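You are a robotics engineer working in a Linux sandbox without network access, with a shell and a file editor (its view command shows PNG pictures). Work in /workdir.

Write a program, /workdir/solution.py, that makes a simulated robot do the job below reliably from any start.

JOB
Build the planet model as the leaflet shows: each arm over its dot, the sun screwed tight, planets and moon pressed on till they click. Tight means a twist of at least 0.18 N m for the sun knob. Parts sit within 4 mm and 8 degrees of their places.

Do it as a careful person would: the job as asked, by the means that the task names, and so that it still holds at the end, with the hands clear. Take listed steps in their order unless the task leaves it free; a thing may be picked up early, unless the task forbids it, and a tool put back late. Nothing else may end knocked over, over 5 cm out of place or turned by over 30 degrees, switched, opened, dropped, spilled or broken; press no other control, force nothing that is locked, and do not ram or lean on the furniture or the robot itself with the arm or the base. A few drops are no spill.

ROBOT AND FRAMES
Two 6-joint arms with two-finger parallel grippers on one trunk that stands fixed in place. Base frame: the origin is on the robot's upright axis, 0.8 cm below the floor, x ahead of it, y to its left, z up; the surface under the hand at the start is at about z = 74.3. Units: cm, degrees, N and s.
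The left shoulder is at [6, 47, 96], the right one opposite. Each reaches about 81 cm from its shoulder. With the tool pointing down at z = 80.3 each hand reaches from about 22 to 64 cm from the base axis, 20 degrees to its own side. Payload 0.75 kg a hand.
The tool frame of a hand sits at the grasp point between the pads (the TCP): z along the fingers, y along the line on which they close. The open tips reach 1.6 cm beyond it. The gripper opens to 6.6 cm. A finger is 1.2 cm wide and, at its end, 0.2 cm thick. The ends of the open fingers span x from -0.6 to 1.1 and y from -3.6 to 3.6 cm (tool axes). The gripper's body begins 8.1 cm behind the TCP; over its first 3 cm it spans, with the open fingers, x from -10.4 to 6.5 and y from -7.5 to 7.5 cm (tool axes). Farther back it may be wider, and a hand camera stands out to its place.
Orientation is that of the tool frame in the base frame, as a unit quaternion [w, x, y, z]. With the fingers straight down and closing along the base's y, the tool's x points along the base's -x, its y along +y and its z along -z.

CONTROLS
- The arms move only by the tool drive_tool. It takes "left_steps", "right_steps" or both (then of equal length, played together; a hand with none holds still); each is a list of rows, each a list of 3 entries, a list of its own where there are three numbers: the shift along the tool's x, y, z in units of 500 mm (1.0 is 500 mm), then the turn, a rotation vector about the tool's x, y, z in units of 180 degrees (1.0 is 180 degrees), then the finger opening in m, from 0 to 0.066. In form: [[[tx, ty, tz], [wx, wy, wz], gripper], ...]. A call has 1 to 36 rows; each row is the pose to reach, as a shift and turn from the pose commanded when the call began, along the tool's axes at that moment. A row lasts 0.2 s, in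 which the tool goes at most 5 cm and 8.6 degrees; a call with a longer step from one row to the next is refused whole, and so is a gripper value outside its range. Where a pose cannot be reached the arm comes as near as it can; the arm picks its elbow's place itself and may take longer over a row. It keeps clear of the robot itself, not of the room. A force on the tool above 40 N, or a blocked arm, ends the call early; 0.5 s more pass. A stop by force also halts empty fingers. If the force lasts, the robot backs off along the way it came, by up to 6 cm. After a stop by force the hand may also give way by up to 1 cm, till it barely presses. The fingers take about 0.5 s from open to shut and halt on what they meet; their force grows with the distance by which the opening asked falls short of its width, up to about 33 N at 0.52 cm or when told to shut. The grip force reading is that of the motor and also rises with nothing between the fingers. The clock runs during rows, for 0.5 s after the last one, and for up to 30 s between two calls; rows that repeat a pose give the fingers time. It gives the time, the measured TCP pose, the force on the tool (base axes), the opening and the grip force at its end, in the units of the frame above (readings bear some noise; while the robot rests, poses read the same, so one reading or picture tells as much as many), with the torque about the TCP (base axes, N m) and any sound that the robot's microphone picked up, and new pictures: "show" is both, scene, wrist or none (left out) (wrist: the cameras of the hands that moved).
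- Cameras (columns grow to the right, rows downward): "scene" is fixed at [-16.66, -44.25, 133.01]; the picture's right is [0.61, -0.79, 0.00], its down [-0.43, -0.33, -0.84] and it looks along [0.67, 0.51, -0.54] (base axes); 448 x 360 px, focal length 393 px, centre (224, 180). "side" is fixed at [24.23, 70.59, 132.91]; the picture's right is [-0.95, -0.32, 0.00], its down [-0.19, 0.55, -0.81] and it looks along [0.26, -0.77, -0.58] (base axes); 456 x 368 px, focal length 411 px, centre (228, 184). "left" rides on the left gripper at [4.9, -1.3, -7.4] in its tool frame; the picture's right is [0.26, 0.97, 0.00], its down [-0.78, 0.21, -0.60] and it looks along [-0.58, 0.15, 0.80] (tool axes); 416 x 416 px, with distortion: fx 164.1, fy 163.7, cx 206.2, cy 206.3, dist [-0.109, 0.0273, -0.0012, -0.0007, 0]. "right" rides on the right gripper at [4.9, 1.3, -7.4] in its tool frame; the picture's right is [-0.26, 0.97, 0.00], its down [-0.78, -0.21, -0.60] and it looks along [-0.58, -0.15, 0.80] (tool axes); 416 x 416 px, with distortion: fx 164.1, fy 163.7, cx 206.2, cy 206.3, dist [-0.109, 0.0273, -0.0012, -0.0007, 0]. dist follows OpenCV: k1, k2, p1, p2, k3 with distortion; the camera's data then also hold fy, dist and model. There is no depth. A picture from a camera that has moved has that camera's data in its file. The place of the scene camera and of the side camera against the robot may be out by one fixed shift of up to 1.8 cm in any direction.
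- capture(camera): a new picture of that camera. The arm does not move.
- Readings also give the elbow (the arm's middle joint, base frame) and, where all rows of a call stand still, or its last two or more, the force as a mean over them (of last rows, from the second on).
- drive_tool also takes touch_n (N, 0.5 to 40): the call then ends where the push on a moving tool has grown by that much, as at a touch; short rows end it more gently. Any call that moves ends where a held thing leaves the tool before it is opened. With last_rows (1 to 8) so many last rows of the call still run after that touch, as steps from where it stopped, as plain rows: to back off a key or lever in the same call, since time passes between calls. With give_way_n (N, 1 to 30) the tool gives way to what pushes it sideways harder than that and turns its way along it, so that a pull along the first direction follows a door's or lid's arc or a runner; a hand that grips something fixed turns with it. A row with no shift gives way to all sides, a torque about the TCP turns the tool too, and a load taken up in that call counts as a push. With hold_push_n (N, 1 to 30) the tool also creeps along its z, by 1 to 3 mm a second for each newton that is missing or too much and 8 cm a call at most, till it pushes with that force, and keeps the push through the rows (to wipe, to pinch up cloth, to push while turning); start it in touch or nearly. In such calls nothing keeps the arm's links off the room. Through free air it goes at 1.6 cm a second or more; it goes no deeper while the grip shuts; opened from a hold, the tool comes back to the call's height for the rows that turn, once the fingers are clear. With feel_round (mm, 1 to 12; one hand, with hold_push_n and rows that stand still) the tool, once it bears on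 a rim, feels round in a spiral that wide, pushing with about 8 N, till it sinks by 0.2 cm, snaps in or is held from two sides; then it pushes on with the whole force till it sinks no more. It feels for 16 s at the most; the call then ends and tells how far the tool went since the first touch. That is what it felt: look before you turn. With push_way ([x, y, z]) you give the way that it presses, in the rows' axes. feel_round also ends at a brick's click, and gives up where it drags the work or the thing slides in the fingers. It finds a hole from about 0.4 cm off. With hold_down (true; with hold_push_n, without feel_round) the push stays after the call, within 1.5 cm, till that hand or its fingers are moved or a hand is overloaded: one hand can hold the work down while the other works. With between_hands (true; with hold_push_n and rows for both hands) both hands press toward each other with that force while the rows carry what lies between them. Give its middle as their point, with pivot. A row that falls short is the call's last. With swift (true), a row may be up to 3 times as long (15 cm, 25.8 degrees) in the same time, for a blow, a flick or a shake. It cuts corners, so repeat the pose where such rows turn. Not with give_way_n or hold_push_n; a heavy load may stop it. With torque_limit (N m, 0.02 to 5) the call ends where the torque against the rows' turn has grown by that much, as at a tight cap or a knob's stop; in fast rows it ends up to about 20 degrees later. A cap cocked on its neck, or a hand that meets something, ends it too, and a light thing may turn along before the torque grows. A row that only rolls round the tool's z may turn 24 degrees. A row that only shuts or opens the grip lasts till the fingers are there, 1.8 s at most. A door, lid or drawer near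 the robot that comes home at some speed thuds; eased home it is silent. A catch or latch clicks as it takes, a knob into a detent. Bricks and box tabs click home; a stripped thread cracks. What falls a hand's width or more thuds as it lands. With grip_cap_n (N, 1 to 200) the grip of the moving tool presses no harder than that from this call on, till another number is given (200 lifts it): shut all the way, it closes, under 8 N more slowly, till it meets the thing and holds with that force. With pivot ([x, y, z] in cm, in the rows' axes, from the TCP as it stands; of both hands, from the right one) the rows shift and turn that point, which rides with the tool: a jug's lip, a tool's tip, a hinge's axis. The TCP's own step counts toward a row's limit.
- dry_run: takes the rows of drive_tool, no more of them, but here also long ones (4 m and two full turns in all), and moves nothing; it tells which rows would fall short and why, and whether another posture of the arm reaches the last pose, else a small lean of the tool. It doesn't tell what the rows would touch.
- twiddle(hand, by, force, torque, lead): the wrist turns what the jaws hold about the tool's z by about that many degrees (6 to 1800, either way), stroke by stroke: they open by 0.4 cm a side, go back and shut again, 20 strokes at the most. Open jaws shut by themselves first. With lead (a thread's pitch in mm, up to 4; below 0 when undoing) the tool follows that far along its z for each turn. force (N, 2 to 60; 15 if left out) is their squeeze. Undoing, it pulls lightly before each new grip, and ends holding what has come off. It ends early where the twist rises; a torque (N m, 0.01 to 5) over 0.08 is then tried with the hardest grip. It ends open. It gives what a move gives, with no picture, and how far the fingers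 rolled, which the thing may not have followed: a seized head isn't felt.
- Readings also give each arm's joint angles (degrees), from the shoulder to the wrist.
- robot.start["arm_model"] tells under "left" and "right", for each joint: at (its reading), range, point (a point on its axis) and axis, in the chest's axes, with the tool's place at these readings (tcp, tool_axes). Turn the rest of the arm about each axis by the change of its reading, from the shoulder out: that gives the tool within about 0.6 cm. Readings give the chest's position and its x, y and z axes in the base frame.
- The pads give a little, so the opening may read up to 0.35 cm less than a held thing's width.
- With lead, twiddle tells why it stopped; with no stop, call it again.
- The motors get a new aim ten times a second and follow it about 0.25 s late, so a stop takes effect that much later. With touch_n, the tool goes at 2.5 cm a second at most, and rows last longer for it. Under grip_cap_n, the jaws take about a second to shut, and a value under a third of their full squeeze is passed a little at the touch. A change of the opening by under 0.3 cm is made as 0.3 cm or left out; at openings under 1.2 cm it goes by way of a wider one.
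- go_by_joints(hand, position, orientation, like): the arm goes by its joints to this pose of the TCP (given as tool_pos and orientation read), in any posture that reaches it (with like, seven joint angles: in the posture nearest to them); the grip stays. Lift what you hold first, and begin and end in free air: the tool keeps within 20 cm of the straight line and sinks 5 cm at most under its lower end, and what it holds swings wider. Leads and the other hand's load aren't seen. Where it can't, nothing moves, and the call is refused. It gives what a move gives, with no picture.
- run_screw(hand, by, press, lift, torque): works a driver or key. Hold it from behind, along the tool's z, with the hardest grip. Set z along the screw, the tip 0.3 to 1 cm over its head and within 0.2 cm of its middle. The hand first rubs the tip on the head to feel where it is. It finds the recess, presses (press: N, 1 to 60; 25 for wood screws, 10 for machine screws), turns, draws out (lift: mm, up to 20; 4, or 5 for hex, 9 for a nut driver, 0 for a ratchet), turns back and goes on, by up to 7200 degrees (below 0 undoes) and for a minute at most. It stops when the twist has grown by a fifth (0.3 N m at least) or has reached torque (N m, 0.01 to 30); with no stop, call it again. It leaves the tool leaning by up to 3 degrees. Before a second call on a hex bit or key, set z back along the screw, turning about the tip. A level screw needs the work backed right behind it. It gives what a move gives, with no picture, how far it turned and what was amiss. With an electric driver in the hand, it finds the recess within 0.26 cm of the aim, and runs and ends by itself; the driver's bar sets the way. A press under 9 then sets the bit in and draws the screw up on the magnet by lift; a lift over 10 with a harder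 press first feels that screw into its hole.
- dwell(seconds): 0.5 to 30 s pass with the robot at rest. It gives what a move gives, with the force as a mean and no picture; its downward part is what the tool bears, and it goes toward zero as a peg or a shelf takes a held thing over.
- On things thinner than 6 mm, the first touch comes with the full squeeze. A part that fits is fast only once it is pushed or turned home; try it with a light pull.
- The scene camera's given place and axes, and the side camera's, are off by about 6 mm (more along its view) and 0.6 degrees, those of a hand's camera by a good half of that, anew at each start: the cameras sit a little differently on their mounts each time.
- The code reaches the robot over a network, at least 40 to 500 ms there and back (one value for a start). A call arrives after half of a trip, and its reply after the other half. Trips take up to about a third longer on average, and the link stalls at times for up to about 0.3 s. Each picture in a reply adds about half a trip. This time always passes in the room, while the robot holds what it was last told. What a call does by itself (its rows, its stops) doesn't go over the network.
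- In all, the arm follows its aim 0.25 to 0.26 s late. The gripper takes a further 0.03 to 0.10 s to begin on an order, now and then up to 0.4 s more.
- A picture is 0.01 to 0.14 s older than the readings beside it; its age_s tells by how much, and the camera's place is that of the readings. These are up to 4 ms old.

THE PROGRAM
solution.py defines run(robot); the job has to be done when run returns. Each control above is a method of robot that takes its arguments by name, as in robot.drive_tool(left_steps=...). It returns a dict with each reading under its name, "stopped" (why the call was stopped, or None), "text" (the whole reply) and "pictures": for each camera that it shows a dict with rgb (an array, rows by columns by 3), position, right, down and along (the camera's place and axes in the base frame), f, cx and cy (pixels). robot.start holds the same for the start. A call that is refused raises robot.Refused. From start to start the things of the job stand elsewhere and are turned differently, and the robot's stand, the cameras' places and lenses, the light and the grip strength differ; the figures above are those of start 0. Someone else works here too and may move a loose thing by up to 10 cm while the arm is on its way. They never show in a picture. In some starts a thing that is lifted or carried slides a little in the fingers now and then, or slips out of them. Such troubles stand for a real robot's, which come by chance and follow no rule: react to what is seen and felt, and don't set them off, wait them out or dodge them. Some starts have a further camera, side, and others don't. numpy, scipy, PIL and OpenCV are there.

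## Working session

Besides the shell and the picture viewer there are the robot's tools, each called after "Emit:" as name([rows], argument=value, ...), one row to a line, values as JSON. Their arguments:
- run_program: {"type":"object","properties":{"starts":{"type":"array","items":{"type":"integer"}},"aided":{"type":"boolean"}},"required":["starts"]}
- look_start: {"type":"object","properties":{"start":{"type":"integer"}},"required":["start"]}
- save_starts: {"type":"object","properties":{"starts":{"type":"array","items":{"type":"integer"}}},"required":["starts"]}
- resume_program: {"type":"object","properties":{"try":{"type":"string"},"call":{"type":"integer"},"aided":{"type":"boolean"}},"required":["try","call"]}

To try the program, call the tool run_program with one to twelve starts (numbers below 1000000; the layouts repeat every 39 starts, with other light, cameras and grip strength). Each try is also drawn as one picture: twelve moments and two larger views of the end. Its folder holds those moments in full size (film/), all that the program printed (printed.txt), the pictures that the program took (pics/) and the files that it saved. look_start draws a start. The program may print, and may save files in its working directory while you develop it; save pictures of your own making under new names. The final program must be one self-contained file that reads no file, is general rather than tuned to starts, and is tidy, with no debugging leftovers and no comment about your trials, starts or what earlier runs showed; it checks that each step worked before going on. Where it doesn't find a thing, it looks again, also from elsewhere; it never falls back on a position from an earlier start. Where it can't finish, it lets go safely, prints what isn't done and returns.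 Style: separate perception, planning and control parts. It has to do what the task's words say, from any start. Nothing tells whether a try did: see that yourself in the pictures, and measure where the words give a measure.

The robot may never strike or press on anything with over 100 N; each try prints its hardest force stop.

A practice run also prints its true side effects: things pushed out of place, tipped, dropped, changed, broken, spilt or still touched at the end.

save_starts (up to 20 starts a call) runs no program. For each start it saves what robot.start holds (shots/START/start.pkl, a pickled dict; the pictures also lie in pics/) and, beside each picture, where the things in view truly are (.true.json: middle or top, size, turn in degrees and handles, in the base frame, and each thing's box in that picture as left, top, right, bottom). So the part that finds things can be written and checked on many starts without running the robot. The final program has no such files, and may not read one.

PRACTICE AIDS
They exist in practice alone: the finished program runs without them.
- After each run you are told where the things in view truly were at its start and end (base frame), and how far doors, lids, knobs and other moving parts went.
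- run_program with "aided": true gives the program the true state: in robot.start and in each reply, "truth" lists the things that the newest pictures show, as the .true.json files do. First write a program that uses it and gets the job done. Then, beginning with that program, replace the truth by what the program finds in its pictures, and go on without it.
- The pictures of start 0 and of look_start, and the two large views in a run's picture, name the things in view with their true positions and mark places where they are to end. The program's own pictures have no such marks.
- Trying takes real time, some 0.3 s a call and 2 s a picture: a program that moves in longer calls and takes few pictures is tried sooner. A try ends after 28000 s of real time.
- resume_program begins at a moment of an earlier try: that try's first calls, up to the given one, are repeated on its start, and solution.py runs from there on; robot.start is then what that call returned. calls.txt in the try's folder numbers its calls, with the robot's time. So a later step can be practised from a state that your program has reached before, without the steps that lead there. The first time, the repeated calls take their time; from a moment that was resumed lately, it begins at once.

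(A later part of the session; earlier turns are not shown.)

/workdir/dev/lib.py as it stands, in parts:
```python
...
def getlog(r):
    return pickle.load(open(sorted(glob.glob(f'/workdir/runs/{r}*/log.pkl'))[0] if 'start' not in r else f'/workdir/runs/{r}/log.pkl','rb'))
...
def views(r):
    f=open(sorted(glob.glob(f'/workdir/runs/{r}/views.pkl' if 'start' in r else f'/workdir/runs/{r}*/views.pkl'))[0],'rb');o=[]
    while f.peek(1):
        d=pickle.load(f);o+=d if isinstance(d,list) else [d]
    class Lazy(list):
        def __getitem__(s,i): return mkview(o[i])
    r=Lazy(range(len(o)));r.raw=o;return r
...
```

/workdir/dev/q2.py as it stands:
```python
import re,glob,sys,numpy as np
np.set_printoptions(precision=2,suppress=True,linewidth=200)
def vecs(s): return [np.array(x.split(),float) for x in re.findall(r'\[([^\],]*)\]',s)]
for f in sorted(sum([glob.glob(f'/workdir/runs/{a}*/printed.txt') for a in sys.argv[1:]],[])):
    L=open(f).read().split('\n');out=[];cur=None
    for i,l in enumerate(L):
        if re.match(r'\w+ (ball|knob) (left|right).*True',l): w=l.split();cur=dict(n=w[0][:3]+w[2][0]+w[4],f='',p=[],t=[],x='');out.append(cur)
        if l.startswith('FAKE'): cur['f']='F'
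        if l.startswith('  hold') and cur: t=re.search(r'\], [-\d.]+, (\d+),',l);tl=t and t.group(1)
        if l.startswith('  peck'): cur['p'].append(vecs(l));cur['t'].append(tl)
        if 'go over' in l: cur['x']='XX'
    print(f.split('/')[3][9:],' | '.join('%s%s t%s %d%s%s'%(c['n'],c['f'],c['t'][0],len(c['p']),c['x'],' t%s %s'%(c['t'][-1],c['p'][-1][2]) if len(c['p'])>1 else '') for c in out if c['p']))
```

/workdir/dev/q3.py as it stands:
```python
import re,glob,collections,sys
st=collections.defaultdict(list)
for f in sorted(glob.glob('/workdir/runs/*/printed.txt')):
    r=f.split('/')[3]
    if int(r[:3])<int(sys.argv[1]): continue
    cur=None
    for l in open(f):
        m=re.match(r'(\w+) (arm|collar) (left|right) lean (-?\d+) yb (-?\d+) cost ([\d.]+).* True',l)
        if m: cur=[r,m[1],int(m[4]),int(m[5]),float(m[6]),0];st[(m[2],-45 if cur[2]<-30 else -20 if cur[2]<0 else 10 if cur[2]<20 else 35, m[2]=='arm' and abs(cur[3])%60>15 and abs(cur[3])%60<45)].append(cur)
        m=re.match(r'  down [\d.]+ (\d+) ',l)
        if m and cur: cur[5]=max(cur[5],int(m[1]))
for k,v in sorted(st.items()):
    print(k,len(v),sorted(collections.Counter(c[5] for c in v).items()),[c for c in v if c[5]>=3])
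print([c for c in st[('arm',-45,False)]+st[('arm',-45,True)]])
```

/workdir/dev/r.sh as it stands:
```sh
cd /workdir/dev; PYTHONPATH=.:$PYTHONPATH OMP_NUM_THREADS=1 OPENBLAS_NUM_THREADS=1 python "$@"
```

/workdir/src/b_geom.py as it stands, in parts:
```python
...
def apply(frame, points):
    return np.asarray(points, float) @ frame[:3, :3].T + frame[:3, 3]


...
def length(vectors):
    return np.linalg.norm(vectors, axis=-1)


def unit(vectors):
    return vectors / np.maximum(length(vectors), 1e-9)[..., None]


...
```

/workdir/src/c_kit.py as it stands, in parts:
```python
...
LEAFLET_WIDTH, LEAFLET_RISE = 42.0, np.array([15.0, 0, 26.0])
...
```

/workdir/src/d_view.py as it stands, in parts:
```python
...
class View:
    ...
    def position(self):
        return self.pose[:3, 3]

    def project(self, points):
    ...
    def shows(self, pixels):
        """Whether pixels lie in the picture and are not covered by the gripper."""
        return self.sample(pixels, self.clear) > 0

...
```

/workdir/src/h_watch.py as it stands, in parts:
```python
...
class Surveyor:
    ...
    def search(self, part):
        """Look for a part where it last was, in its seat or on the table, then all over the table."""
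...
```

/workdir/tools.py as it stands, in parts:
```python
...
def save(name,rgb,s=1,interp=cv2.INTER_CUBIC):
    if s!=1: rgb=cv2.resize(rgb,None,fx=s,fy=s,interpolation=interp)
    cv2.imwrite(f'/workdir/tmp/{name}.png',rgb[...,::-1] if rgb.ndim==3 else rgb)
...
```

Emit:
run_program(starts=[148,145,115,116,117,118,119,120,121,122,123,124], aided=true)

```text
start 148: the program ran to its end; ended at 1666 s after 1090 calls; force stops 0; side effects: none; picture: runs/057_start148/film.png
truly, at the start (base frame, cm): star dial middle [50.6, 1.9, 79.7], turned 179.0 degrees; saturn arm middle [33.3, 28.4, 78.2], turned -94.0 degrees; jupiter arm middle [29.8, -26.0, 77.5], turned -108.0 degrees; mars arm middle [40.3, 26.0, 77.1], turned -92.0 degrees; earth arm middle [38.7, -22.8, 76.4], turned -92.0 degrees; venus arm middle [46.3, 25.9, 75.8], turned -92.0 degrees; mercury arm middle [53.5, -16.8, 75.1], turned -129.0 degrees; spacer collar middle [51.9, 33.9, 74.0], turned -151.0 degrees; saturn ball middle [60.7, 33.1, 74.8], turned -165.0 degrees; jupiter ball middle [49.9, -31.4, 75.2], turned -11.0 degrees; mars ball middle [59.4, 20.6, 74.4], turned -92.0 degrees; earth ball middle [42.9, -15.9, 74.6], turned -14.0 degrees; moon ball middle [33.9, -6.6, 74.2], turned 143.0 degrees; venus ball middle [32.1, 4.2, 74.5], turned -89.0 degrees; mercury ball middle [59.0, -25.8, 74.3], turned 136.0 degrees; sun knob middle [57.7, -30.6, 75.5], turned -88.0 degrees
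truly, at the end (base frame, cm): star dial middle [50.2, 1.8, 79.7], turned 179.0 degrees; saturn arm middle [55.6, 1.7, 81.0], turned -1.0 degrees; jupiter arm middle [45.6, 1.8, 81.6], turned 180.0 degrees; mars arm middle [52.0, -1.5, 82.3], turned -61.0 degrees; earth arm middle [48.1, 5.7, 82.9], turned 119.0 degrees; venus arm middle [49.1, -0.1, 83.5], turned -121.0 degrees; mercury arm middle [51.0, 3.0, 84.2], turned 59.0 degrees; spacer collar middle [50.2, 1.8, 84.3], turned 123.0 degrees; saturn ball middle [61.8, 1.6, 86.8], turned -136.0 degrees; jupiter ball middle [40.2, 1.8, 87.1], turned -10.0 degrees; mars ball middle [54.2, -5.6, 86.4], turned -75.0 degrees; earth ball middle [46.9, 7.7, 86.5], turned 13.0 degrees; moon ball middle [45.5, 10.4, 86.2], turned -175.0 degrees; venus ball middle [47.5, -2.7, 86.5], turned -89.0 degrees; mercury ball middle [52.2, 5.0, 86.2], turned -161.0 degrees; sun knob middle [50.2, 1.8, 87.1], turned 177.0 degrees

start 145: the program ran to its end; ended at 1793 s after 1142 calls; force stops 0; side effects: none; picture: runs/057_start145/film.png
truly, at the start (base frame, cm): star dial middle [55.5, -1.3, 81.0], turned -92.0 degrees; saturn arm middle [41.1, 22.9, 79.7], turned -92.0 degrees; jupiter arm middle [39.1, -24.7, 79.0], turned -92.0 degrees; mars arm middle [46.1, 18.8, 78.4], turned -98.0 degrees; earth arm middle [45.1, -24.9, 77.7], turned -92.0 degrees; venus arm middle [53.2, 21.9, 77.1], turned 61.0 degrees; mercury arm middle [51.1, -23.6, 76.4], turned -92.0 degrees; spacer collar middle [46.4, 32.4, 75.3], turned -74.0 degrees; saturn ball middle [52.5, 31.1, 76.2], turned -174.0 degrees; jupiter ball middle [50.3, -34.0, 76.5], turned -93.0 degrees; mars ball middle [61.0, 27.6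, 75.8], turned -161.0 degrees; earth ball middle [64.1, -31.6, 75.9], turned 131.0 degrees; moon ball middle [56.9, -16.8, 75.5], turned -37.0 degrees; venus ball middle [62.2, 16.7, 75.9], turned -45.0 degrees; mercury ball middle [39.4, -14.3, 75.6], turned -130.0 degrees; sun knob middle [37.2, 9.1, 76.9], turned -143.0 degrees
truly, at the end (base frame, cm): star dial middle [55.6, -1.1, 81.0], turned -93.0 degrees; saturn arm middle [55.9, 4.2, 82.3], turned 87.0 degrees; jupiter arm middle [55.3, -5.7, 82.9], turned -94.0 degrees; mars arm middle [59.0, 0.5, 83.6], turned 26.0 degrees; earth arm middle [51.6, -3.0, 84.2], turned -154.0 degrees; venus arm middle [57.4, -2.3, 84.9], turned -34.0 degrees; mercury arm middle [54.4, -0.3, 85.5], turned 146.0 degrees; spacer collar middle [55.6, -1.2, 85.7], turned -146.0 degrees; saturn ball middle [56.3, 10.4, 88.2], turned 141.0 degrees; jupiter ball middle [55.0, -11.1, 88.4], turned -33.0 degrees; mars ball middle [63.2, 2.5, 87.7], turned 126.0 degrees; earth ball middle [49.5, -4.1, 87.9], turned -169.0 degrees; moon ball middle [46.8, -5.4, 87.5], turned -6.0 degrees; venus ball middle [59.9, -4.0, 87.8], turned -60.0 degrees; mercury ball middle [52.5, 1.0, 87.6], turned 169.0 degrees; sun knob middle [55.6, -1.1, 88.4], turned -169.0 degrees

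start 115: the program ran to its end; ended at 1677 s after 975 calls; force stops 0; side effects: none; picture: runs/057_start115/film.png
truly, at the start (base frame, cm): star dial middle [50.3, 4.0, 80.8], turned -85.0 degrees; saturn arm middle [32.9, 26.2, 79.4], turned -85.0 degrees; jupiter arm middle [37.0, -21.3, 78.7], turned -85.0 degrees; mars arm middle [50.5, 31.1, 78.1], turned -76.0 degrees; earth arm middle [49.1, -27.5, 77.1], turned -172.0 degrees; venus arm middle [31.3, 8.5, 76.8], turned 75.0 degrees; mercury arm middle [55.0, -18.4, 76.1], turned 13.0 degrees; spacer collar middle [31.4, 15.7, 75.0], turned -121.0 degrees; saturn ball middle [41.6, 35.0, 75.9], turned -170.0 degrees; jupiter ball middle [59.5, -12.9, 76.2], turned 109.0 degrees; mars ball middle [57.5, 31.1, 75.5], turned -53.0 degrees; earth ball middle [46.5, -17.5, 75.6], turned -44.0 degrees; moon ball middle [65.2, -12.3, 75.3], turned 162.0 degrees; venus ball middle [43.9, 21.2, 75.6], turned 67.0 degrees; mercury ball middle [48.5, -12.1, 75.4], turned -127.0 degrees; sun knob middle [32.6, -9.5, 76.6], turned 24.0 degrees
truly, at the end (base frame, cm): star dial middle [50.2, 4.1, 80.8], turned -83.0 degrees; saturn arm middle [49.5, 9.4, 82.0], turned 97.0 degrees; jupiter arm middle [50.7, -0.5, 82.6], turned -84.0 degrees; mars arm middle [53.2, 6.3, 83.3], turned 36.0 degrees; earth arm middle [46.5, 1.4, 83.9], turned -144.0 degrees; venus arm middle [52.1, 3.2, 84.6], turned -23.0 degrees; mercury arm middle [48.8, 4.7, 85.2], turned 156.0 degrees; spacer collar middle [50.1, 4.1, 85.4], turned 148.0 degrees; saturn ball middle [48.8, 15.6, 87.9], turned 131.0 degrees; jupiter ball middle [51.3, -5.9, 88.1], turned 100.0 degrees; mars ball middle [56.9,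 9.0, 87.4], turned -10.0 degrees; earth ball middle [44.7, 0.1, 87.6], turned 30.0 degrees; moon ball middle [42.2, -1.7, 87.2], turned 159.0 degrees; venus ball middle [54.9, 2.0, 87.5], turned 36.0 degrees; mercury ball middle [46.7, 5.6, 87.3], turned -128.0 degrees; sun knob middle [50.2, 4.1, 88.1], turned -29.0 degrees

start 116: the program ran to its end; ended at 1414 s after 860 calls; force stops 0; side effects: none; picture: runs/057_start116/film.png
truly, at the start (base frame, cm): star dial middle [46.6, -7.4, 81.1], turned -89.0 degrees; saturn arm middle [27.5, 7.9, 79.5], turned -95.0 degrees; jupiter arm middle [31.6, -31.8, 79.0], turned -89.0 degrees; mars arm middle [37.7, 13.0, 78.4], turned 82.0 degrees; earth arm middle [37.6, -31.6, 77.7], turned -89.0 degrees; venus arm middle [42.7, 17.4, 77.1], turned -89.0 degrees; mercury arm middle [43.6, -29.9, 76.5], turned -89.0 degrees; spacer collar middle [31.4, 18.5, 75.3], turned 46.0 degrees; saturn ball middle [56.3, 14.3, 76.2], turned -148.0 degrees; jupiter ball middle [60.8, -23.4, 76.5], turned -94.0 degrees; mars ball middle [44.1, 10.4, 75.8], turned -101.0 degrees; earth ball middle [41.6, -39.5, 76.0], turned 177.0 degrees; moon ball middle [53.0, -33.8, 75.6], turned -7.0 degrees; venus ball middle [50.7, 10.8, 75.9], turned -105.0 degrees; mercury ball middle [46.1, -23.8, 75.7], turned -46.0 degrees; sun knob middle [32.0, -19.8, 76.9], turned -89.0 degrees
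truly, at the end (base frame, cm): star dial middle [46.2, -7.7, 81.1], turned -93.0 degrees; saturn arm middle [46.5, -2.4, 82.3], turned 87.0 degrees; jupiter arm middle [45.9, -12.3, 82.9], turned -93.0 degrees; mars arm middle [49.5, -6.0, 83.6], turned 27.0 degrees; earth arm middle [42.2, -9.7, 84.2], turned -153.0 degrees; venus arm middle [48.0, -9.0, 84.9], turned -33.0 degrees; mercury arm middle [44.9, -7.0, 85.5], turned 147.0 degrees; spacer collar middle [46.2, -7.7, 85.7], turned -51.0 degrees; saturn ball middle [46.8, 3.8, 88.2], turned -148.0 degrees; jupiter ball middle [45.6, -17.7, 88.5], turned -64.0 degrees; mars ball middle [53.7, -3.9, 87.7], turned -72.0 degrees; earth ball middle [40.1, -10.8, 87.9], turned -92.0 degrees; moon ball middle [37.5, -12.1, 87.5], turned 56.0 degrees; venus ball middle [50.5, -10.6, 87.8], turned 164.0 degrees; mercury ball middle [43.0, -5.7, 87.6], turned 180.0 degrees; sun knob middle [46.2, -7.7, 88.4], turned 109.0 degrees

start 117: the program ran to its end; ended at 1864 s after 1011 calls; force stops 0; side effects: none; picture: runs/057_start117/film.png
truly, at the start (base frame, cm): star dial middle [46.3, -2.9, 81.1], turned -95.0 degrees; saturn arm middle [32.8, 21.8, 79.7], turned -95.0 degrees; jupiter arm middle [29.0, -25.8, 79.1], turned -95.0 degrees; mars arm middle [43.3, 30.2, 78.5], turned 160.0 degrees; earth arm middle [35.0, -26.2, 77.7], turned -95.0 degrees; venus arm middle [43.9, 21.3, 77.2], turned -110.0 degrees; mercury arm middle [42.3, -31.0, 76.5], turned 100.0 degrees; spacer collar middle [51.9, 14.7, 75.4], turned 177.0 degrees; saturn ball middle [57.6, 28.5, 76.2], turned -136.0 degrees; jupiter ball middle [56.9, -23.7, 76.5], turned -107.0 degrees; mars ball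 middle [32.4, 32.2, 75.8], turned -6.0 degrees; earth ball middle [46.0, -19.3, 76.0], turned -1.0 degrees; moon ball middle [42.3, -18.1, 75.6], turned 75.0 degrees; venus ball middle [29.2, 11.1, 75.9], turned -83.0 degrees; mercury ball middle [29.8, -0.4, 75.7], turned -175.0 degrees; sun knob middle [30.6, -13.9, 76.9], turned -95.0 degrees
truly, at the end (base frame, cm): star dial middle [45.9, -3.5, 81.1], turned -93.0 degrees; saturn arm middle [46.3, 1.9, 82.4], turned 86.0 degrees; jupiter arm middle [45.7, -8.0, 83.0], turned -93.0 degrees; mars arm middle [49.3, -1.8, 83.6], turned 27.0 degrees; earth arm middle [41.9, -5.5, 84.3], turned -154.0 degrees; venus arm middle [47.8, -4.7, 84.9], turned -33.0 degrees; mercury arm middle [44.7, -2.7, 85.6], turned 146.0 degrees; spacer collar middle [46.0, -3.5, 85.7], turned -141.0 degrees; saturn ball middle [46.6, 8.1, 88.2], turned -151.0 degrees; jupiter ball middle [45.4, -13.5, 88.5], turned -106.0 degrees; mars ball middle [53.4, 0.3, 87.8], turned 69.0 degrees; earth ball middle [39.8, -6.5, 87.9], turned -17.0 degrees; moon ball middle [37.2, -7.8, 87.5], turned 106.0 degrees; venus ball middle [50.3, -6.3, 87.9], turned -99.0 degrees; mercury ball middle [42.8, -1.4, 87.6], turned -143.0 degrees; sun knob middle [45.9, -3.5, 88.5], turned 174.0 degrees

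start 118: the program ran to its end; ended at 1966 s after 1229 calls; force stops 0; side effects: none; picture: runs/057_start118/film.png
truly, at the start (base frame, cm): star dial middle [54.4, 8.8, 80.7], turned -91.0 degrees; saturn arm middle [39.6, 32.8, 79.3], turned -91.0 degrees; jupiter arm middle [38.4, -14.9, 78.7], turned -91.0 degrees; mars arm middle [57.0, 36.1, 78.1], turned -95.0 degrees; earth arm middle [37.5, 14.5, 77.1], turned 71.0 degrees; venus arm middle [51.7, 33.7, 76.8], turned -91.0 degrees; mercury arm middle [47.7, -8.9, 76.1], turned -149.0 degrees; spacer collar middle [44.8, 26.0, 75.0], turned -171.0 degrees; saturn ball middle [67.1, 36.2, 75.9], turned -91.0 degrees; jupiter ball middle [54.2, -24.4, 76.2], turned 163.0 degrees; mars ball middle [47.3, 34.4, 75.4], turned -64.0 degrees; earth ball middle [47.5, -24.1, 75.6], turned 38.0 degrees; moon ball middle [59.9, -6.8, 75.2], turned -8.0 degrees; venus ball middle [51.1, 40.1, 75.6], turned 5.0 degrees; mercury ball middle [63.1, -11.6, 75.3], turned -21.0 degrees; sun knob middle [39.3, -3.0, 76.6], turned -91.0 degrees
truly, at the end (base frame, cm): star dial middle [54.1, 8.5, 80.7], turned -91.0 degrees; saturn arm middle [54.3, 13.9, 82.0], turned 88.0 degrees; jupiter arm middle [54.0, 3.9, 82.6], turned -91.0 degrees; mars arm middle [57.5, 10.3, 83.3], turned 28.0 degrees; earth arm middle [50.1, 6.5, 83.9], turned -153.0 degrees; venus arm middle [56.0, 7.4, 84.5], turned -32.0 degrees; mercury arm middle [52.9, 9.3, 85.2], turned 148.0 degrees; spacer collar middle [54.1, 8.5, 85.3], turned 127.0 degrees; saturn ball middle [54.5, 20.1, 87.9], turned -121.0 degrees; jupiter ball middle [53.9, -1.5, 88.1], turned -98.0 degrees; mars ball middle [61.6, 12.4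, 87.4], turned -18.0 degrees; earth ball middle [48.1, 5.4, 87.5], turned 132.0 degrees; moon ball middle [45.4, 4.1, 87.1], turned 3.0 degrees; venus ball middle [58.6, 5.8, 87.5], turned -84.0 degrees; mercury ball middle [50.9, 10.5, 87.3], turned -18.0 degrees; sun knob middle [54.1, 8.5, 88.1], turned 173.0 degrees

start 119: the program ran to its end; ended at 1824 s after 1074 calls; force stops 0; side effects: none; picture: runs/057_start119/film.png
truly, at the start (base frame, cm): star dial middle [51.5, -4.8, 80.4], turned -87.0 degrees; saturn arm middle [35.0, 18.0, 79.0], turned -87.0 degrees; jupiter arm middle [36.5, -28.3, 78.2], turned -81.0 degrees; mars arm middle [40.9, 19.4, 77.8], turned -87.0 degrees; earth arm middle [43.2, -29.3, 77.1], turned -87.0 degrees; venus arm middle [46.9, 19.8, 76.5], turned -87.0 degrees; mercury arm middle [49.1, -27.5, 75.8], turned -87.0 degrees; spacer collar middle [34.9, 6.9, 74.7], turned 86.0 degrees; saturn ball middle [61.6, 25.6, 75.5], turned -96.0 degrees; jupiter ball middle [60.1, -30.5, 75.9], turned 5.0 degrees; mars ball middle [58.8, 14.8, 75.1], turned -132.0 degrees; earth ball middle [52.4, -33.4, 75.3], turned -165.0 degrees; moon ball middle [50.5, -39.9, 74.1], turned 31.0 degrees; venus ball middle [34.3, -8.6, 75.2], turned 31.0 degrees; mercury ball middle [52.0, -21.4, 75.0], turned -88.0 degrees; sun knob middle [33.5, -14.2, 76.2], turned -120.0 degrees
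truly, at the end (base frame, cm): star dial middle [51.1, -5.4, 80.4], turned -86.0 degrees; saturn arm middle [50.8, -0.1, 81.7], turned 93.0 degrees; jupiter arm middle [51.3, -10.0, 82.3], turned -88.0 degrees; mars arm middle [54.3, -3.4, 82.9], turned 33.0 degrees; earth arm middle [47.4, -7.9, 83.6], turned -147.0 degrees; venus arm middle [53.0, -6.4, 84.2], turned -27.0 degrees; mercury arm middle [49.8, -4.8, 84.9], turned 152.0 degrees; spacer collar middle [51.1, -5.4, 85.0], turned 42.0 degrees; saturn ball middle [50.5, 6.1, 87.5], turned -141.0 degrees; jupiter ball middle [51.5, -15.5, 87.8], turned 20.0 degrees; mars ball middle [58.2, -0.9, 87.1], turned -158.0 degrees; earth ball middle [45.4, -9.2, 87.2], turned -104.0 degrees; moon ball middle [42.9, -10.8, 86.8], turned -6.0 degrees; venus ball middle [55.7, -7.8, 87.2], turned 15.0 degrees; mercury ball middle [47.7, -3.7, 86.9], turned 168.0 degrees; sun knob middle [51.1, -5.4, 87.8], turned -151.0 degrees

start 120: the program ran to its end; ended at 2089 s after 1031 calls; force stops 0; side effects: none; picture: runs/057_start120/film.png
truly, at the start (base frame, cm): star dial middle [49.3, -0.2, 80.0], turned -84.0 degrees; saturn arm middle [39.8, 31.7, 78.5], turned -175.0 degrees; jupiter arm middle [36.7, -25.9, 78.0], turned -84.0 degrees; mars arm middle [37.3, 23.3, 77.4], turned -84.0 degrees; earth arm middle [42.6, -25.1, 76.7], turned -84.0 degrees; venus arm middle [55.0, 22.0, 76.1], turned 98.0 degrees; mercury arm middle [52.2, -23.0, 75.4], turned -145.0 degrees; spacer collar middle [56.7, 34.6, 74.3], turned -155.0 degrees; saturn ball middle [51.3, 29.0, 75.2], turned 98.0 degrees; jupiter ball middle [64.0, -16.4, 75.5], turned 161.0 degrees; mars ball middle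 [42.9, 17.5, 74.7], turned 126.0 degrees; earth ball middle [51.6, -16.7, 74.9], turned 145.0 degrees; moon ball middle [33.0, -26.7, 74.5], turned 148.0 degrees; venus ball middle [31.2, 18.0, 74.9], turned 105.0 degrees; mercury ball middle [58.1, -19.8, 74.6], turned 50.0 degrees; sun knob middle [33.5, -10.9, 75.9], turned -27.0 degrees
truly, at the end (base frame, cm): star dial middle [49.0, 0.0, 80.0], turned -83.0 degrees; saturn arm middle [48.4, 5.4, 81.3], turned 96.0 degrees; jupiter arm middle [49.5, -4.5, 81.9], turned -84.0 degrees; mars arm middle [52.1, 2.3, 82.6], turned 36.0 degrees; earth arm middle [45.5, -2.6, 83.2], turned -143.0 degrees; venus arm middle [51.0, -0.9, 83.8], turned -24.0 degrees; mercury arm middle [47.7, 0.6, 84.5], turned 156.0 degrees; spacer collar middle [49.1, 0.0, 84.7], turned 132.0 degrees; saturn ball middle [47.8, 11.6, 87.2], turned 67.0 degrees; jupiter ball middle [50.1, -9.9, 87.4], turned -178.0 degrees; mars ball middle [55.8, 5.0, 86.7], turned 158.0 degrees; earth ball middle [43.6, -4.0, 86.8], turned 176.0 degrees; moon ball middle [41.2, -5.8, 86.5], turned 102.0 degrees; venus ball middle [53.8, -2.1, 86.8], turned 93.0 degrees; mercury ball middle [45.6, 1.6, 86.6], turned 50.0 degrees; sun knob middle [49.0, 0.0, 87.4], turned -32.0 degrees

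start 121: the program ran to its end; ended at 1770 s after 989 calls; force stops 0; side effects: none; picture: runs/057_start121/film.png
truly, at the start (base frame, cm): star dial middle [47.8, 3.9, 81.1], turned -95.0 degrees; saturn arm middle [34.5, 28.8, 79.7], turned -95.0 degrees; jupiter arm middle [27.1, -13.1, 78.9], turned -93.0 degrees; mars arm middle [40.6, 29.4, 78.4], turned -95.0 degrees; earth arm middle [37.1, -15.5, 77.5], turned -91.0 degrees; venus arm middle [52.6, 32.5, 77.1], turned 161.0 degrees; mercury arm middle [50.5, -19.6, 76.5], turned -103.0 degrees; spacer collar middle [52.8, 20.4, 75.4], turned -70.0 degrees; saturn ball middle [62.2, 35.1, 76.2], turned 111.0 degrees; jupiter ball middle [42.7, -28.6, 76.5], turned -122.0 degrees; mars ball middle [52.5, 26.2, 75.8], turned 78.0 degrees; earth ball middle [55.2, -23.0, 76.0], turned 114.0 degrees; moon ball middle [62.3, -13.7, 74.8], turned 166.0 degrees; venus ball middle [31.0, 16.3, 75.9], turned -50.0 degrees; mercury ball middle [55.4, -12.4, 75.7], turned 121.0 degrees; sun knob middle [28.9, 5.9, 76.9], turned 164.0 degrees
truly, at the end (base frame, cm): star dial middle [47.4, 4.2, 81.1], turned -94.0 degrees; saturn arm middle [47.8, 9.6, 82.4], turned 85.0 degrees; jupiter arm middle [47.1, -0.4, 83.0], turned -94.0 degrees; mars arm middle [50.8, 5.8, 83.6], turned 25.0 degrees; earth arm middle [43.4, 2.3, 84.3], turned -155.0 degrees; venus arm middle [49.2, 3.0, 84.9], turned -34.0 degrees; mercury arm middle [46.2, 5.1, 85.6], turned 145.0 degrees; spacer collar middle [47.4, 4.2, 85.7], turned -69.0 degrees; saturn ball middle [48.3, 15.8, 88.2], turned 81.0 degrees; jupiter ball middle [46.7, -5.8, 88.5], turned -62.0 degrees; mars ball middle [55.0,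 7.8, 87.8], turned 107.0 degrees; earth ball middle [41.3, 1.3, 87.9], turned 54.0 degrees; moon ball middle [38.6, 0.0, 87.5], turned -173.0 degrees; venus ball middle [51.7, 1.3, 87.8], turned -64.0 degrees; mercury ball middle [44.3, 6.4, 87.6], turned -164.0 degrees; sun knob middle [47.4, 4.2, 88.5], turned -173.0 degrees

start 122: the program ran to its end; ended at 1693 s after 873 calls; force stops 0; side effects: none; picture: runs/057_start122/film.png
truly, at the start (base frame, cm): star dial middle [48.1, 3.7, 80.7], turned -89.0 degrees; saturn arm middle [32.3, 27.0, 79.3], turned -89.0 degrees; jupiter arm middle [33.1, -20.7, 78.6], turned -89.0 degrees; mars arm middle [38.3, 28.3, 78.0], turned -89.0 degrees; earth arm middle [39.1, -20.5, 77.3], turned -89.0 degrees; venus arm middle [57.6, 31.3, 76.7], turned 150.0 degrees; mercury arm middle [50.5, -25.0, 76.0], turned -72.0 degrees; spacer collar middle [50.9, 28.9, 74.9], turned -89.0 degrees; saturn ball middle [30.6, 13.9, 75.8], turned -104.0 degrees; jupiter ball middle [58.0, -20.3, 76.1], turned -12.0 degrees; mars ball middle [44.0, 22.1, 75.4], turned -79.0 degrees; earth ball middle [63.1, -25.1, 75.5], turned -168.0 degrees; moon ball middle [32.5, -4.1, 75.2], turned 92.0 degrees; venus ball middle [48.4, 33.9, 75.5], turned 155.0 degrees; mercury ball middle [42.2, -29.0, 75.3], turned -65.0 degrees; sun knob middle [33.5, -8.7, 76.5], turned -89.0 degrees
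truly, at the end (base frame, cm): star dial middle [47.7, 3.7, 80.7], turned -88.0 degrees; saturn arm middle [47.6, 9.1, 81.9], turned 91.0 degrees; jupiter arm middle [47.8, -0.8, 82.5], turned -89.0 degrees; mars arm middle [50.9, 5.7, 83.2], turned 31.0 degrees; earth arm middle [43.9, 1.4, 83.8], turned -148.0 degrees; venus arm middle [49.6, 2.7, 84.5], turned -28.0 degrees; mercury arm middle [46.4, 4.5, 85.1], turned 151.0 degrees; spacer collar middle [47.7, 3.8, 85.3], turned -163.0 degrees; saturn ball middle [47.5, 15.3, 87.8], turned -74.0 degrees; jupiter ball middle [47.9, -6.3, 88.1], turned -12.0 degrees; mars ball middle [54.9, 8.1, 87.3], turned -63.0 degrees; earth ball middle [41.9, 0.2, 87.5], turned -107.0 degrees; moon ball middle [39.4, -1.4, 87.1], turned 78.0 degrees; venus ball middle [52.3, 1.3, 87.4], turned 67.0 degrees; mercury ball middle [44.4, 5.6, 87.2], turned 11.0 degrees; sun knob middle [47.7, 3.7, 88.0], turned 145.0 degrees

start 123: the program ran to its end; ended at 1789 s after 1142 calls; force stops 0; side effects: none; picture: runs/057_start123/film.png
truly, at the start (base frame, cm): star dial middle [50.0, -4.9, 80.1], turned -90.0 degrees; saturn arm middle [34.5, 18.6, 78.7], turned -90.0 degrees; jupiter arm middle [32.4, -2.2, 77.9], turned 107.0 degrees; mars arm middle [40.4, 16.2, 77.4], turned -104.0 degrees; earth arm middle [35.3, -31.0, 76.6], turned 93.0 degrees; venus arm middle [46.5, 19.9, 76.1], turned -90.0 degrees; mercury arm middle [46.4, -32.8, 75.5], turned -141.0 degrees; spacer collar middle [58.5, 13.1, 74.4], turned 40.0 degrees; saturn ball middle [59.1, 20.0, 75.2], turned -19.0 degrees; jupiter ball middle [74.6, -34.0, 74.4], turned -73.0 degrees; mars ball middle [45.2, 27.7,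 74.8], turned -151.0 degrees; earth ball middle [53.7, -34.4, 75.0], turned 111.0 degrees; moon ball middle [44.8, -25.1, 74.6], turned -101.0 degrees; venus ball middle [29.4, 14.2, 74.1], turned -56.0 degrees; mercury ball middle [56.1, -24.9, 74.7], turned 150.0 degrees; sun knob middle [33.1, -21.8, 75.9], turned 88.0 degrees
truly, at the end (base frame, cm): star dial middle [50.3, -5.5, 80.1], turned -88.0 degrees; saturn arm middle [50.1, -0.2, 81.3], turned 92.0 degrees; jupiter arm middle [50.2, -10.1, 82.0], turned -90.0 degrees; mars arm middle [53.5, -3.6, 82.6], turned 31.0 degrees; earth arm middle [46.4, -7.9, 83.3], turned -149.0 degrees; venus arm middle [52.1, -6.6, 83.9], turned -29.0 degrees; mercury arm middle [49.0, -4.8, 84.5], turned 150.0 degrees; spacer collar middle [50.3, -5.5, 84.7], turned 90.0 degrees; saturn ball middle [49.9, 6.0, 87.2], turned -19.0 degrees; jupiter ball middle [50.2, -15.6, 87.5], turned 35.0 degrees; mars ball middle [57.5, -1.3, 86.8], turned 169.0 degrees; earth ball middle [44.4, -9.0, 86.9], turned -178.0 degrees; moon ball middle [41.8, -10.6, 86.5], turned -92.0 degrees; venus ball middle [54.8, -8.1, 86.8], turned 87.0 degrees; mercury ball middle [46.9, -3.7, 86.6], turned 152.0 degrees; sun knob middle [50.3, -5.6, 87.5], turned 55.0 degrees

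start 124: the program ran to its end; ended at 1525 s after 936 calls; force stops 0; side effects: none; picture: runs/057_start124/film.png
truly, at the start (base frame, cm): star dial middle [48.5, 4.9, 80.2], turned -88.0 degrees; saturn arm middle [32.3, 27.9, 78.8], turned -88.0 degrees; jupiter arm middle [33.3, -22.1, 78.2], turned -68.0 degrees; mars arm middle [29.6, 11.0, 77.5], turned -112.0 degrees; earth arm middle [39.9, -19.4, 76.8], turned -88.0 degrees; venus arm middle [47.9, 31.4, 76.2], turned -88.0 degrees; mercury arm middle [62.5, -11.9, 75.6], turned -97.0 degrees; spacer collar middle [49.6, 22.9, 74.4], turned -110.0 degrees; saturn ball middle [58.4, 30.8, 75.3], turned -144.0 degrees; jupiter ball middle [57.2, -27.4, 75.6], turned 100.0 degrees; mars ball middle [41.1, 35.9, 74.9], turned 34.0 degrees; earth ball middle [50.0, -17.2, 75.1], turned -163.0 degrees; moon ball middle [47.6, -10.1, 74.7], turned 141.0 degrees; venus ball middle [38.3, 31.3, 75.0], turned -46.0 degrees; mercury ball middle [55.0, -22.3, 74.8], turned -153.0 degrees; sun knob middle [46.0, -25.4, 76.0], turned 18.0 degrees
truly, at the end (base frame, cm): star dial middle [48.0, 5.5, 80.2], turned -87.0 degrees; saturn arm middle [47.7, 10.8, 81.4], turned 93.0 degrees; jupiter arm middle [48.2, 0.9, 82.0], turned -87.0 degrees; mars arm middle [51.2, 7.5, 82.7], turned 33.0 degrees; earth arm middle [44.3, 3.0, 83.3], turned -147.0 degrees; venus arm middle [50.0, 4.4, 84.0], turned -27.0 degrees; mercury arm middle [46.7, 6.1, 84.6], turned 153.0 degrees; spacer collar middle [48.0, 5.5, 84.8], turned -10.0 degrees; saturn ball middle [47.4, 17.0, 87.3], turned -174.0 degrees; jupiter ball middle [48.5, -4.6, 87.5], turned 116.0 degrees; mars ball middle [55.1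, 10.0, 86.9], turned -41.0 degrees; earth ball middle [42.3, 1.7, 87.0], turned -133.0 degrees; moon ball middle [39.8, 0.1, 86.6], turned 140.0 degrees; venus ball middle [52.6, 3.1, 86.9], turned -151.0 degrees; mercury ball middle [44.6, 7.2, 86.7], turned -128.0 degrees; sun knob middle [48.0, 5.5, 87.5], turned -31.0 degrees
```

```bash
cd /workdir && cat > sb.sh <<'E'
for d in runs/$1_start*; do echo "== $d"; grep -h "Setback\|!! lag\|Not done\|Stopped\|built\|CRASH\|Error" $d/printed.txt | cut -c1-150; done
E
sh sb.sh 057; python dev/q3.py 57 | head -8;  python dev/q2.py 057; ls runs/057_start124
```

```text
== runs/057_start115
Setback: stopped in row 6 (left hand): the held thing left the tool; the commanded pose is now the measured one
  !! lag [-0.18 -0.03 -1.35] 11
The planet model is built.
== runs/057_start116
The planet model is built.
== runs/057_start117
The planet model is built.
== runs/057_start118
The planet model is built.
== runs/057_start119
Setback: the mars ball does not click
The planet model is built.
== runs/057_start120
The planet model is built.
== runs/057_start121
Setback: the mercury arm is not where it was
  !! lag [-0.35  0.51  0.94] 12
The planet model is built.
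== runs/057_start122
The planet model is built.
== runs/057_start123
Setback: the mars ball does not go over its pin
The planet model is built.
== runs/057_start124
The planet model is built.
== runs/057_start145
The planet model is built.
== runs/057_start148
The planet model is built.
('arm', -20, False) 3 [(0, 2), (1, 1)] []
('arm', 10, False) 2 [(0, 2)] []
('arm', 35, False) 49 [(0, 46), (1, 3)] []
('arm', 35, True) 18 [(0, 17), (7, 1)] [['057_start145', 'earth', 35, 90, 4.4, 7]]
('collar', 35, False) 12 [(0, 12)] []
[]
115 sunl30 t0 1 | venl22 t0 1 | merr40 t0 1 | marl30 t0 1 | moor30 t0 1 | earr30 t0 2 t0 [0.02 0.02 0.14] | satl30 t0 1 | jupr35 t3 2 t3 [-0.08  0.1   0.24]
116 sunr35 t0 1 | venr22 t0 1 | merr30 t0 3 t0 [ 0.01 -0.04  0.09] | marl40 t1 1 | moor30 t0 1 | earr30 t0 1 | satl35 t0 1 | jupr30 t0 1
117 sunr35 t0 1 | venr30 t1 1 | merl30 t0 1 | marl35 t1 1 | moor30 t0 1 | earr30 t0 2 t1 [-0.03  0.03 -0.05] | satl30 t0 1 | jupr30 t0 1
118 sunl30 t0 1 | venl-35 t0 2 t1 [ 0.11 -0.01  0.2 ] | merl30 t1 1 | marl35 t0 1 | moor35 t1 6 t0 [-0.09  0.11  0.26] | earr35 t0 2 t1 [-0.    0.01  0.26] | satl30 t0 1 | jupr35 t0 1
119 sunr30 t1 1 | venr40 t0 1 | merr30 t0 1 | marl40 t1 1 | moor30 t0 1 | earr30 t0 1 | satl30 t0 1 | jupr30 t0 1
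120 sunr35 t0 1 | venr40 t1 3 t2 [-0.04  0.02  0.14] | merr30 t0 2 t1 [0.07 0.07 0.07] | marl35 t0 1 | moor30 t1 1 | earr30 t0 1 | satl30 t0 1 | jupr30 t0 3 t0 [-0.08 -0.    0.01]
121 sunl30 t2 1 | venr35 t0 1 | merl40 t0 1 | marl30 t1 1 | moor30 t0 2 t0 [-0.08 -0.06  0.02] | earr35 t0 2 t0 [ 0.   -0.05  0.05] | satl30 t0 1 | jupr35 t0 1
122 sunr35 t0 1 | venl22 t1 2 t1 [-0.05 -0.02  0.01] | merr40 t1 1 | marl30 t0 1 | mool30 t1 1 | earr30 t0 1 | satl30 t0 1 | jupr30 t0 1
123 sunr30 t0 1 | venr35 t0 1 | merr30 t0 1 | marl40 t1 6XX t2 [-0.05 -0.25  0.91] | marr40 t0 1 | moor30 t1 1 | earr30 t1 1 | satl30 t0 1 | jupr30 t0 1
124 sunr35 t0 1 | venl22 t1 1 | merl40 t0 1 | marl30 t1 1 | moor30 t0 1 | earr30 t0 1 | satl30 t0 1 | jupr30 t1 1
145 sunl40 t0 1 | venr40 t1 1 | merr40 t0 1 | marl40 t0 1 | moor30 t0 1 | earr30 t1 1 | satl35 t0 1 | jupr35 t0 1
148 sunr35 t0 1 | venr30 t0 1 | merl40 t0 1 | marl40 t2 2 t3 [-0.05  0.    0.01] | mool30 t1 2 t1 [-0.05 -0.09  0.07] | earl30 t0 1 | satl40 t1 1 | jupr35 t0 1
calls.txt
ck_eartharm.pkl
ck_earthball.pkl
ck_jupiterarm.pkl
ck_jupiterball.pkl
ck_marsarm.pkl
ck_marsball.pkl
ck_mercuryarm.pkl
ck_mercuryball.pkl
ck_moonball.pkl
ck_saturnarm.pkl
ck_saturnball.pkl
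ck_spacercollar.pkl
ck_sunknob.pkl
ck_venusarm.pkl
ck_venusball.pkl
film
film.png
log.pkl
pics
printed.txt
solution.py
views.pkl
```

```bash
cd /workdir && grep -B14 -A12 "does not click" runs/057_start119/printed.txt | cut -c1-200; grep -h -A1 "snap" runs/05[67]*/printed.txt | grep -o "push [0-9]*\|peck" | sort | uniq -c; grep -h "turned" runs/057*/printed.txt | cut -c1-120
cat > /tmp/a.py <<'E'
from lib import *
ims=[]
for r in ('057_start148','057_start118','057_start121'):
    V=views(r);L=V.raw[-1]['poses']['standing leaflet']
    u,w=np.meshgrid(np.linspace(21,-21,840),np.linspace(1,0,600));P=apply(L,(u[...,None]*Y+w[...,None]*LEAFLET_RISE).reshape(-1,3)).reshape(600,840,3)
    best=np.full((600,840),1e9);im=np.zeros((600,840,3),np.uint8);n=L[:3,:3]@np.cross(Y,unit(LEAFLET_RISE))
    for i in range(22,len(V),3):
        v=V[i]
        if not v.located or v.load!='None' or v.position[2]<17: continue
        px=v.project(P);d=length(P-v.position)/np.abs(unit(P-v.position)@n);ok=v.shows(px)&(d<best)
        im[ok]=cv2.remap(v.rgb,px.astype(np.float32),None,cv2.INTER_CUBIC).clip(0,255)[ok];best[ok]=d[ok]
    ims.append(im[200:])
save('a',np.vstack(ims))
E
sh dev/r.sh /tmp/a.py
```

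```text
  pin [ 0.   -0.1   0.    0.    0.   -0.48] merit 0.52 [167, 168]
  hold 169 True [ 0.   -0.02  0.    0.    0.    0.  ] 1.61 ([58.1, -0.8, 88.1], -177.0, 1, [87.0, 89.2])
  peck 1 [ 0.04 -0.02  0.98] [ 0.02 -0.02  0.02] [ 0.05 -0.05 -0.01] [ 0.09 -0.05 -0.07]
  let up 0 [-0.    0.01  0.03]
  opened [-0.03  0.09 -0.22]
  fit 170 True [ 0.07  0.05  0.   -0.    0.    0.  ]
  push 3 [-0.11 -0.08  0.16 -0.33  0.51  0.11] [-1.6 -1.3  2.7] 0.18
  push 13 [-0.22 -0.19 -0.04 -0.97  1.06 -0.01] [-3.5 -3.  15.8] 0.18
  push 3 [-0.11 -0.15  0.12 -0.5   0.46  0.02] [-9.7 -8.2  3.8] 0.18
  push 17 [-0.18 -0.24 -0.06 -1.08  0.97 -0.05] [ 5.3  4.7 19.5] 0.18
  push 4 [-0.07 -0.02  0.14 -0.21  1.01 -0.22] [-8.5 -7.9  5.5] 0.18
  push 21 [-0.09 -0.04 -0.06 -0.6   1.3  -0.27] [ 1.   3.1 27.6] 0.18
  push 5 [-0.06 -0.03  0.12 -0.15  0.32  0.01] [1.8 1.9 7.5] 0.18
  push 25 [-0.21 -0.16 -0.1  -0.82  0.84 -0.12] [ 7.8  8.3 28.9] 0.18
Setback: the mars ball does not click
checkpoint marsball1 call 767
  fit 171 True [-0.03  0.03  0.   -0.   -0.    0.  ]
  push 3 [-0.   -0.06  0.12 -0.17  0.26 -0.13] [3.6 2.7 3.9] 0.33
  push 13 [-0.04 -0.16 -0.03 -0.8   0.62 -0.23] [-7.4 -7.1 15.3] 0.33
  push 3 [-0.08 -0.03  0.08 -0.05  0.3  -0.08] [-2.6 -2.1  4.8] 0.35
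  push 17 [-0.17 -0.15 -0.07 -0.64  0.66 -0.25] [ 1.2  0.7 19.9] 0.37
  push 4 [-0.13 -0.17  0.07 -0.55  0.76 -0.16] [-10.2 -11.7   3.5] 0.35
  !! snap None
  push 21 [-0.5  -0.33 -0.51 -1.5   1.8  -0.22] [ 2.2  2.6 25.9] 0.44
checkpoint moonball call 794
  inspect moon ball (array([ 0.03,  0.01,  0.07, -0.  , -0.  , -0.01]), np.float64(0.20352739374886827), np.float64(0.0)) [172, 173, 174, 175] 4 ([50.5, -39.9, 74.1], 31.0, 0, [73.3, 74.9])
  axis [-0.01 -0.73  0.68] tilt 47 ev 10.9/6.9!
     21 peck
     78 push 13
     36 push 17
     19 push 21
  turned 2142 False [-0.09, 0.0, -0.25] ([50.3, 4.0, 88.2], 52.0, 0, [86.0, 90.3]) ([50.3, 4.0, 80.8], -84.0, 0, [74.4, 
  turned 0 True [-0.07, 0.0, -0.23] ([50.3, 4.1, 88.1], -23.0, 0, [86.0, 90.3]) ([50.3, 4.1, 80.8], -84.0, 0, [74.4, 87.
  turned 2303 False [0.01, -0.22, -0.65] ([46.3, -7.6, 88.4], 112.0, 0, [86.3, 90.6]) ([46.3, -7.6, 81.1], -90.0, 0, [74
  turned 0 True [0.1, -0.24, -0.62] ([46.2, -7.6, 88.4], 110.0, 0, [86.3, 90.6]) ([46.2, -7.6, 81.1], -94.0, 0, [74.7, 8
  turned 2205 False [0.02, -0.23, -0.4] ([46.1, -3.1, 88.5], -158.0, 0, [86.3, 90.7]) ([46.1, -3.1, 81.1], -95.0, 0, [74
  turned 0 True [0.18, -0.53, -0.42] ([46.0, -3.3, 88.5], -177.0, 0, [86.3, 90.7]) ([46.0, -3.3, 81.1], -94.0, 0, [74.8,
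  turned 2142 False [0.13, 0.24, -0.6] ([54.3, 8.6, 88.1], -63.0, 0, [86.0, 90.3]) ([54.3, 8.6, 80.7], -91.0, 0, [74.4, 
  turned 0 True [-0.45, -0.48, -0.52] ([54.2, 8.6, 88.1], 179.0, 0, [85.9, 90.3]) ([54.2, 8.6, 80.7], -92.0, 0, [74.4, 8
  turned 2142 False [-0.43, 0.21, -0.6] ([51.2, -5.3, 87.8], -31.0, 0, [85.7, 90.0]) ([51.2, -5.3, 80.4], -88.0, 0, [74.
  turned 0 True [-0.05, -0.26, -0.54] ([51.2, -5.3, 87.8], -150.0, 0, [85.6, 90.0]) ([51.2, -5.3, 80.4], -88.0, 0, [74.1
  turned 2156 False [0.23, 0.46, -0.37] ([49.1, -0.1, 87.4], 36.0, 0, [85.3, 89.6]) ([49.1, -0.1, 80.0], -84.0, 0, [73.7
  turned 0 True [-0.18, -0.3, -0.42] ([49.1, -0.1, 87.4], -27.0, 0, [85.3, 89.6]) ([49.1, -0.1, 80.0], -84.0, 0, [73.7, 
  turned 2058 False [0.09, -0.14, 0.0] ([47.5, 4.0, 88.5], -18.0, 0, [86.4, 90.7]) ([47.5, 4.0, 81.1], -95.0, 0, [74.8, 
  turned 0 True [0.04, -0.2, -0.2] ([47.6, 4.1, 88.5], -165.0, 0, [86.3, 90.6]) ([47.6, 4.1, 81.1], -95.0, 0, [74.8, 87.
  turned 2100 False [-0.04, -0.23, -0.04] ([47.7, 3.8, 88.1], -74.0, 0, [85.9, 90.2]) ([47.7, 3.8, 80.7], -88.0, 0, [74.
  turned 0 True [-0.47, -0.26, -0.45] ([47.7, 3.8, 88.0], 146.0, 0, [85.9, 90.2]) ([47.7, 3.8, 80.7], -89.0, 0, [74.3, 8
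  turned 2128 False [-0.08, -0.03, -0.02] ([50.2, -5.2, 87.5], -173.0, 0, [85.3, 89.7]) ([50.2, -5.2, 80.1], -90.0, 0, [
  turned 0 True [0.14, -0.41, -0.52] ([50.3, -5.2, 87.5], 55.0, 0, [85.3, 89.6]) ([50.3, -5.2, 80.1], -91.0, 0, [73.8, 8
  turned 2205 False [-0.21, 0.11, -0.42] ([48.2, 5.2, 87.6], 44.0, 0, [85.4, 89.7]) ([48.2, 5.2, 80.2], -88.0, 0, [73.8,
  turned 0 True [0.21, 0.08, 0.13] ([48.0, 5.5, 87.6], -4.0, 0, [85.4, 89.7]) ([48.0, 5.5, 80.2], -87.0, 0, [73.8, 86.5]
  turned 2184 False [-0.24, 0.05, -0.35] ([55.7, -1.3, 88.4], -117.0, 0, [86.3, 90.6]) ([55.7, -1.3, 81.0], -94.0, 0, [7
  turned 0 True [-0.21, -0.04, -0.35] ([55.7, -1.2, 88.4], -161.0, 0, [86.3, 90.6]) ([55.7, -1.2, 81.0], -94.0, 0, [74.7
  turned 2156 False [-0.03, 0.16, -0.36] ([50.3, 1.8, 87.1], -102.0, 0, [85.0, 89.3]) ([50.3, 1.8, 79.7], 179.0, 0, [73.
  turned 0 True [-0.02, -0.2, -0.34] ([50.3, 1.8, 87.1], -166.0, 0, [84.9, 89.3]) ([50.3, 1.8, 79.7], 179.0, 0, [73.4, 8
```

View /workdir/tmp/a.png

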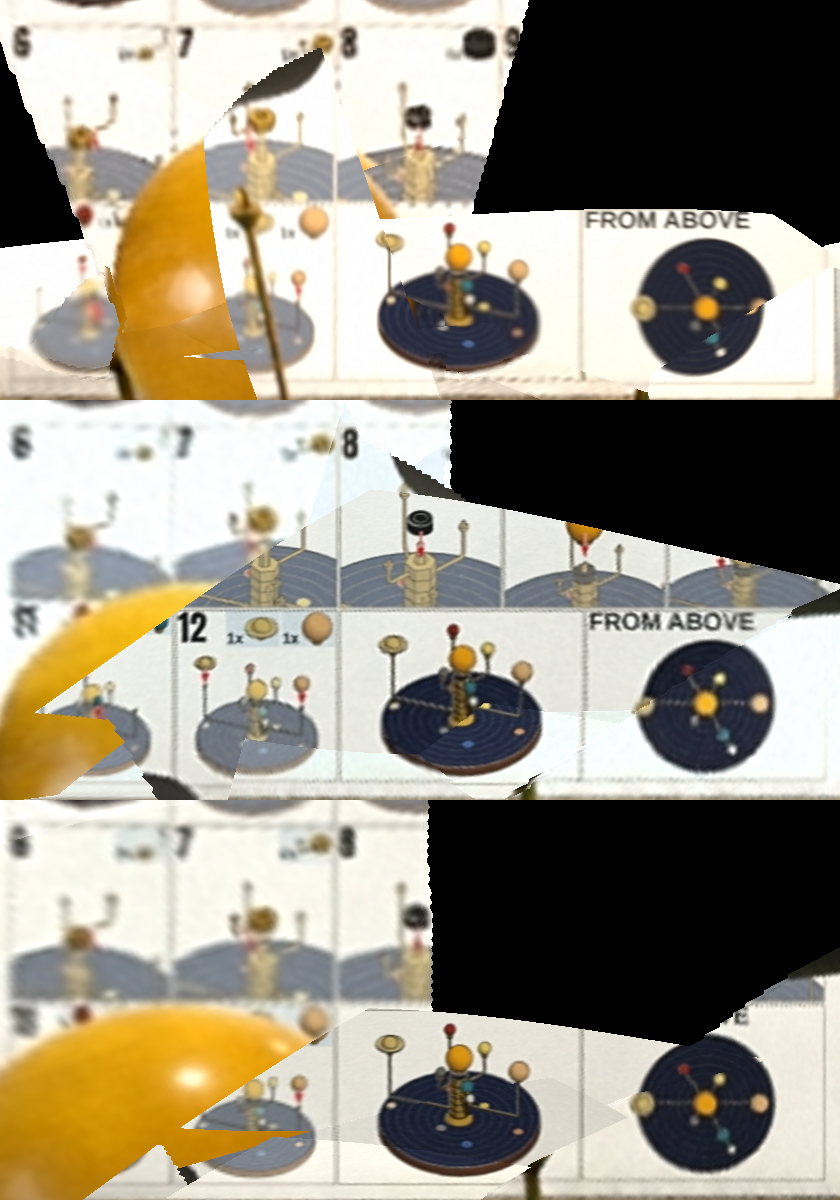

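```bash
cd /workdir && cat > /tmp/a.py <<'E'
from lib import *
import re
D=lambda *a:0
for f in sorted(glob.glob('/workdir/runs/05[67]_*')):
    r=f.split('/')[-1];L=getlog(r)
    idx=[i for i,(n,k,rep) in enumerate(L) if 'torque_limit' in k]
    if not idx: continue
    s='left' if 'left_steps' in L[idx[0]][1] else 'right'
    def yaw(rep): return Rotation.from_quat(np.roll(rep[s+'_orientation'],-1))
    out=[]
    for i in idx[-4:]:
        rep,prev=L[i][2],L[i-1][2];d=np.degrees((yaw(rep)*yaw(prev).inv()).as_rotvec())[2]
        m=re.search(r'row (\d+)',rep['stopped'] or '')
        out.append('%s/%d d%.0f T %.2f>%.2f'%(m[1] if m else '-',len(L[i][1][s+'_steps']),d,prev[s+'_torque'][2],rep[s+'_torque'][2]))
    print(r[4:],s[0],'lean %.0f'%np.degrees(np.arcsin(yaw(rep).as_matrix()[2,0])),' | '.join(out))
print(L[idx[-1]][2]['text'][:1500])
E
sh dev/r.sh /tmp/a.py
```

```text
start105 l lean -29 -/22 d-112 T 0.11>0.13 | -/22 d-112 T 0.17>0.18 | 22/22 d-112 T 0.04>0.12 | 3/9 d-2 T 0.06>-0.47
start106 r lean -46 -/21 d-92 T 0.08>0.19 | -/21 d-92 T 0.21>0.30 | 5/21 d-20 T -0.03>-0.36 | 4/9 d-8 T -0.13>-0.32
start107 l lean -31 -/23 d-120 T 0.01>0.13 | -/23 d-120 T 0.05>0.13 | 20/23 d-92 T 0.00>-0.40 | 3/9 d-2 T 0.08>-0.39
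start108 l lean -30 -/16 d-64 T 0.02>0.34 | -/16 d-64 T 0.21>0.54 | 2/16 d-2 T -0.06>-0.43 | 2/9 d-1 T 0.07>-0.47Traceback (most recent call last):
  File "/tmp/a.py", line 14, in <module>
    out.append('%s/%d d%.0f T %.2f>%.2f'%(m[1] if m else '-',len(L[i][1][s+'_steps']),d,prev[s+'_torque'][2],rep[s+'_torque'][2]))
                                                                 ~~~~~~~^^^^^^^^^^^^
KeyError: 'left_steps'
```

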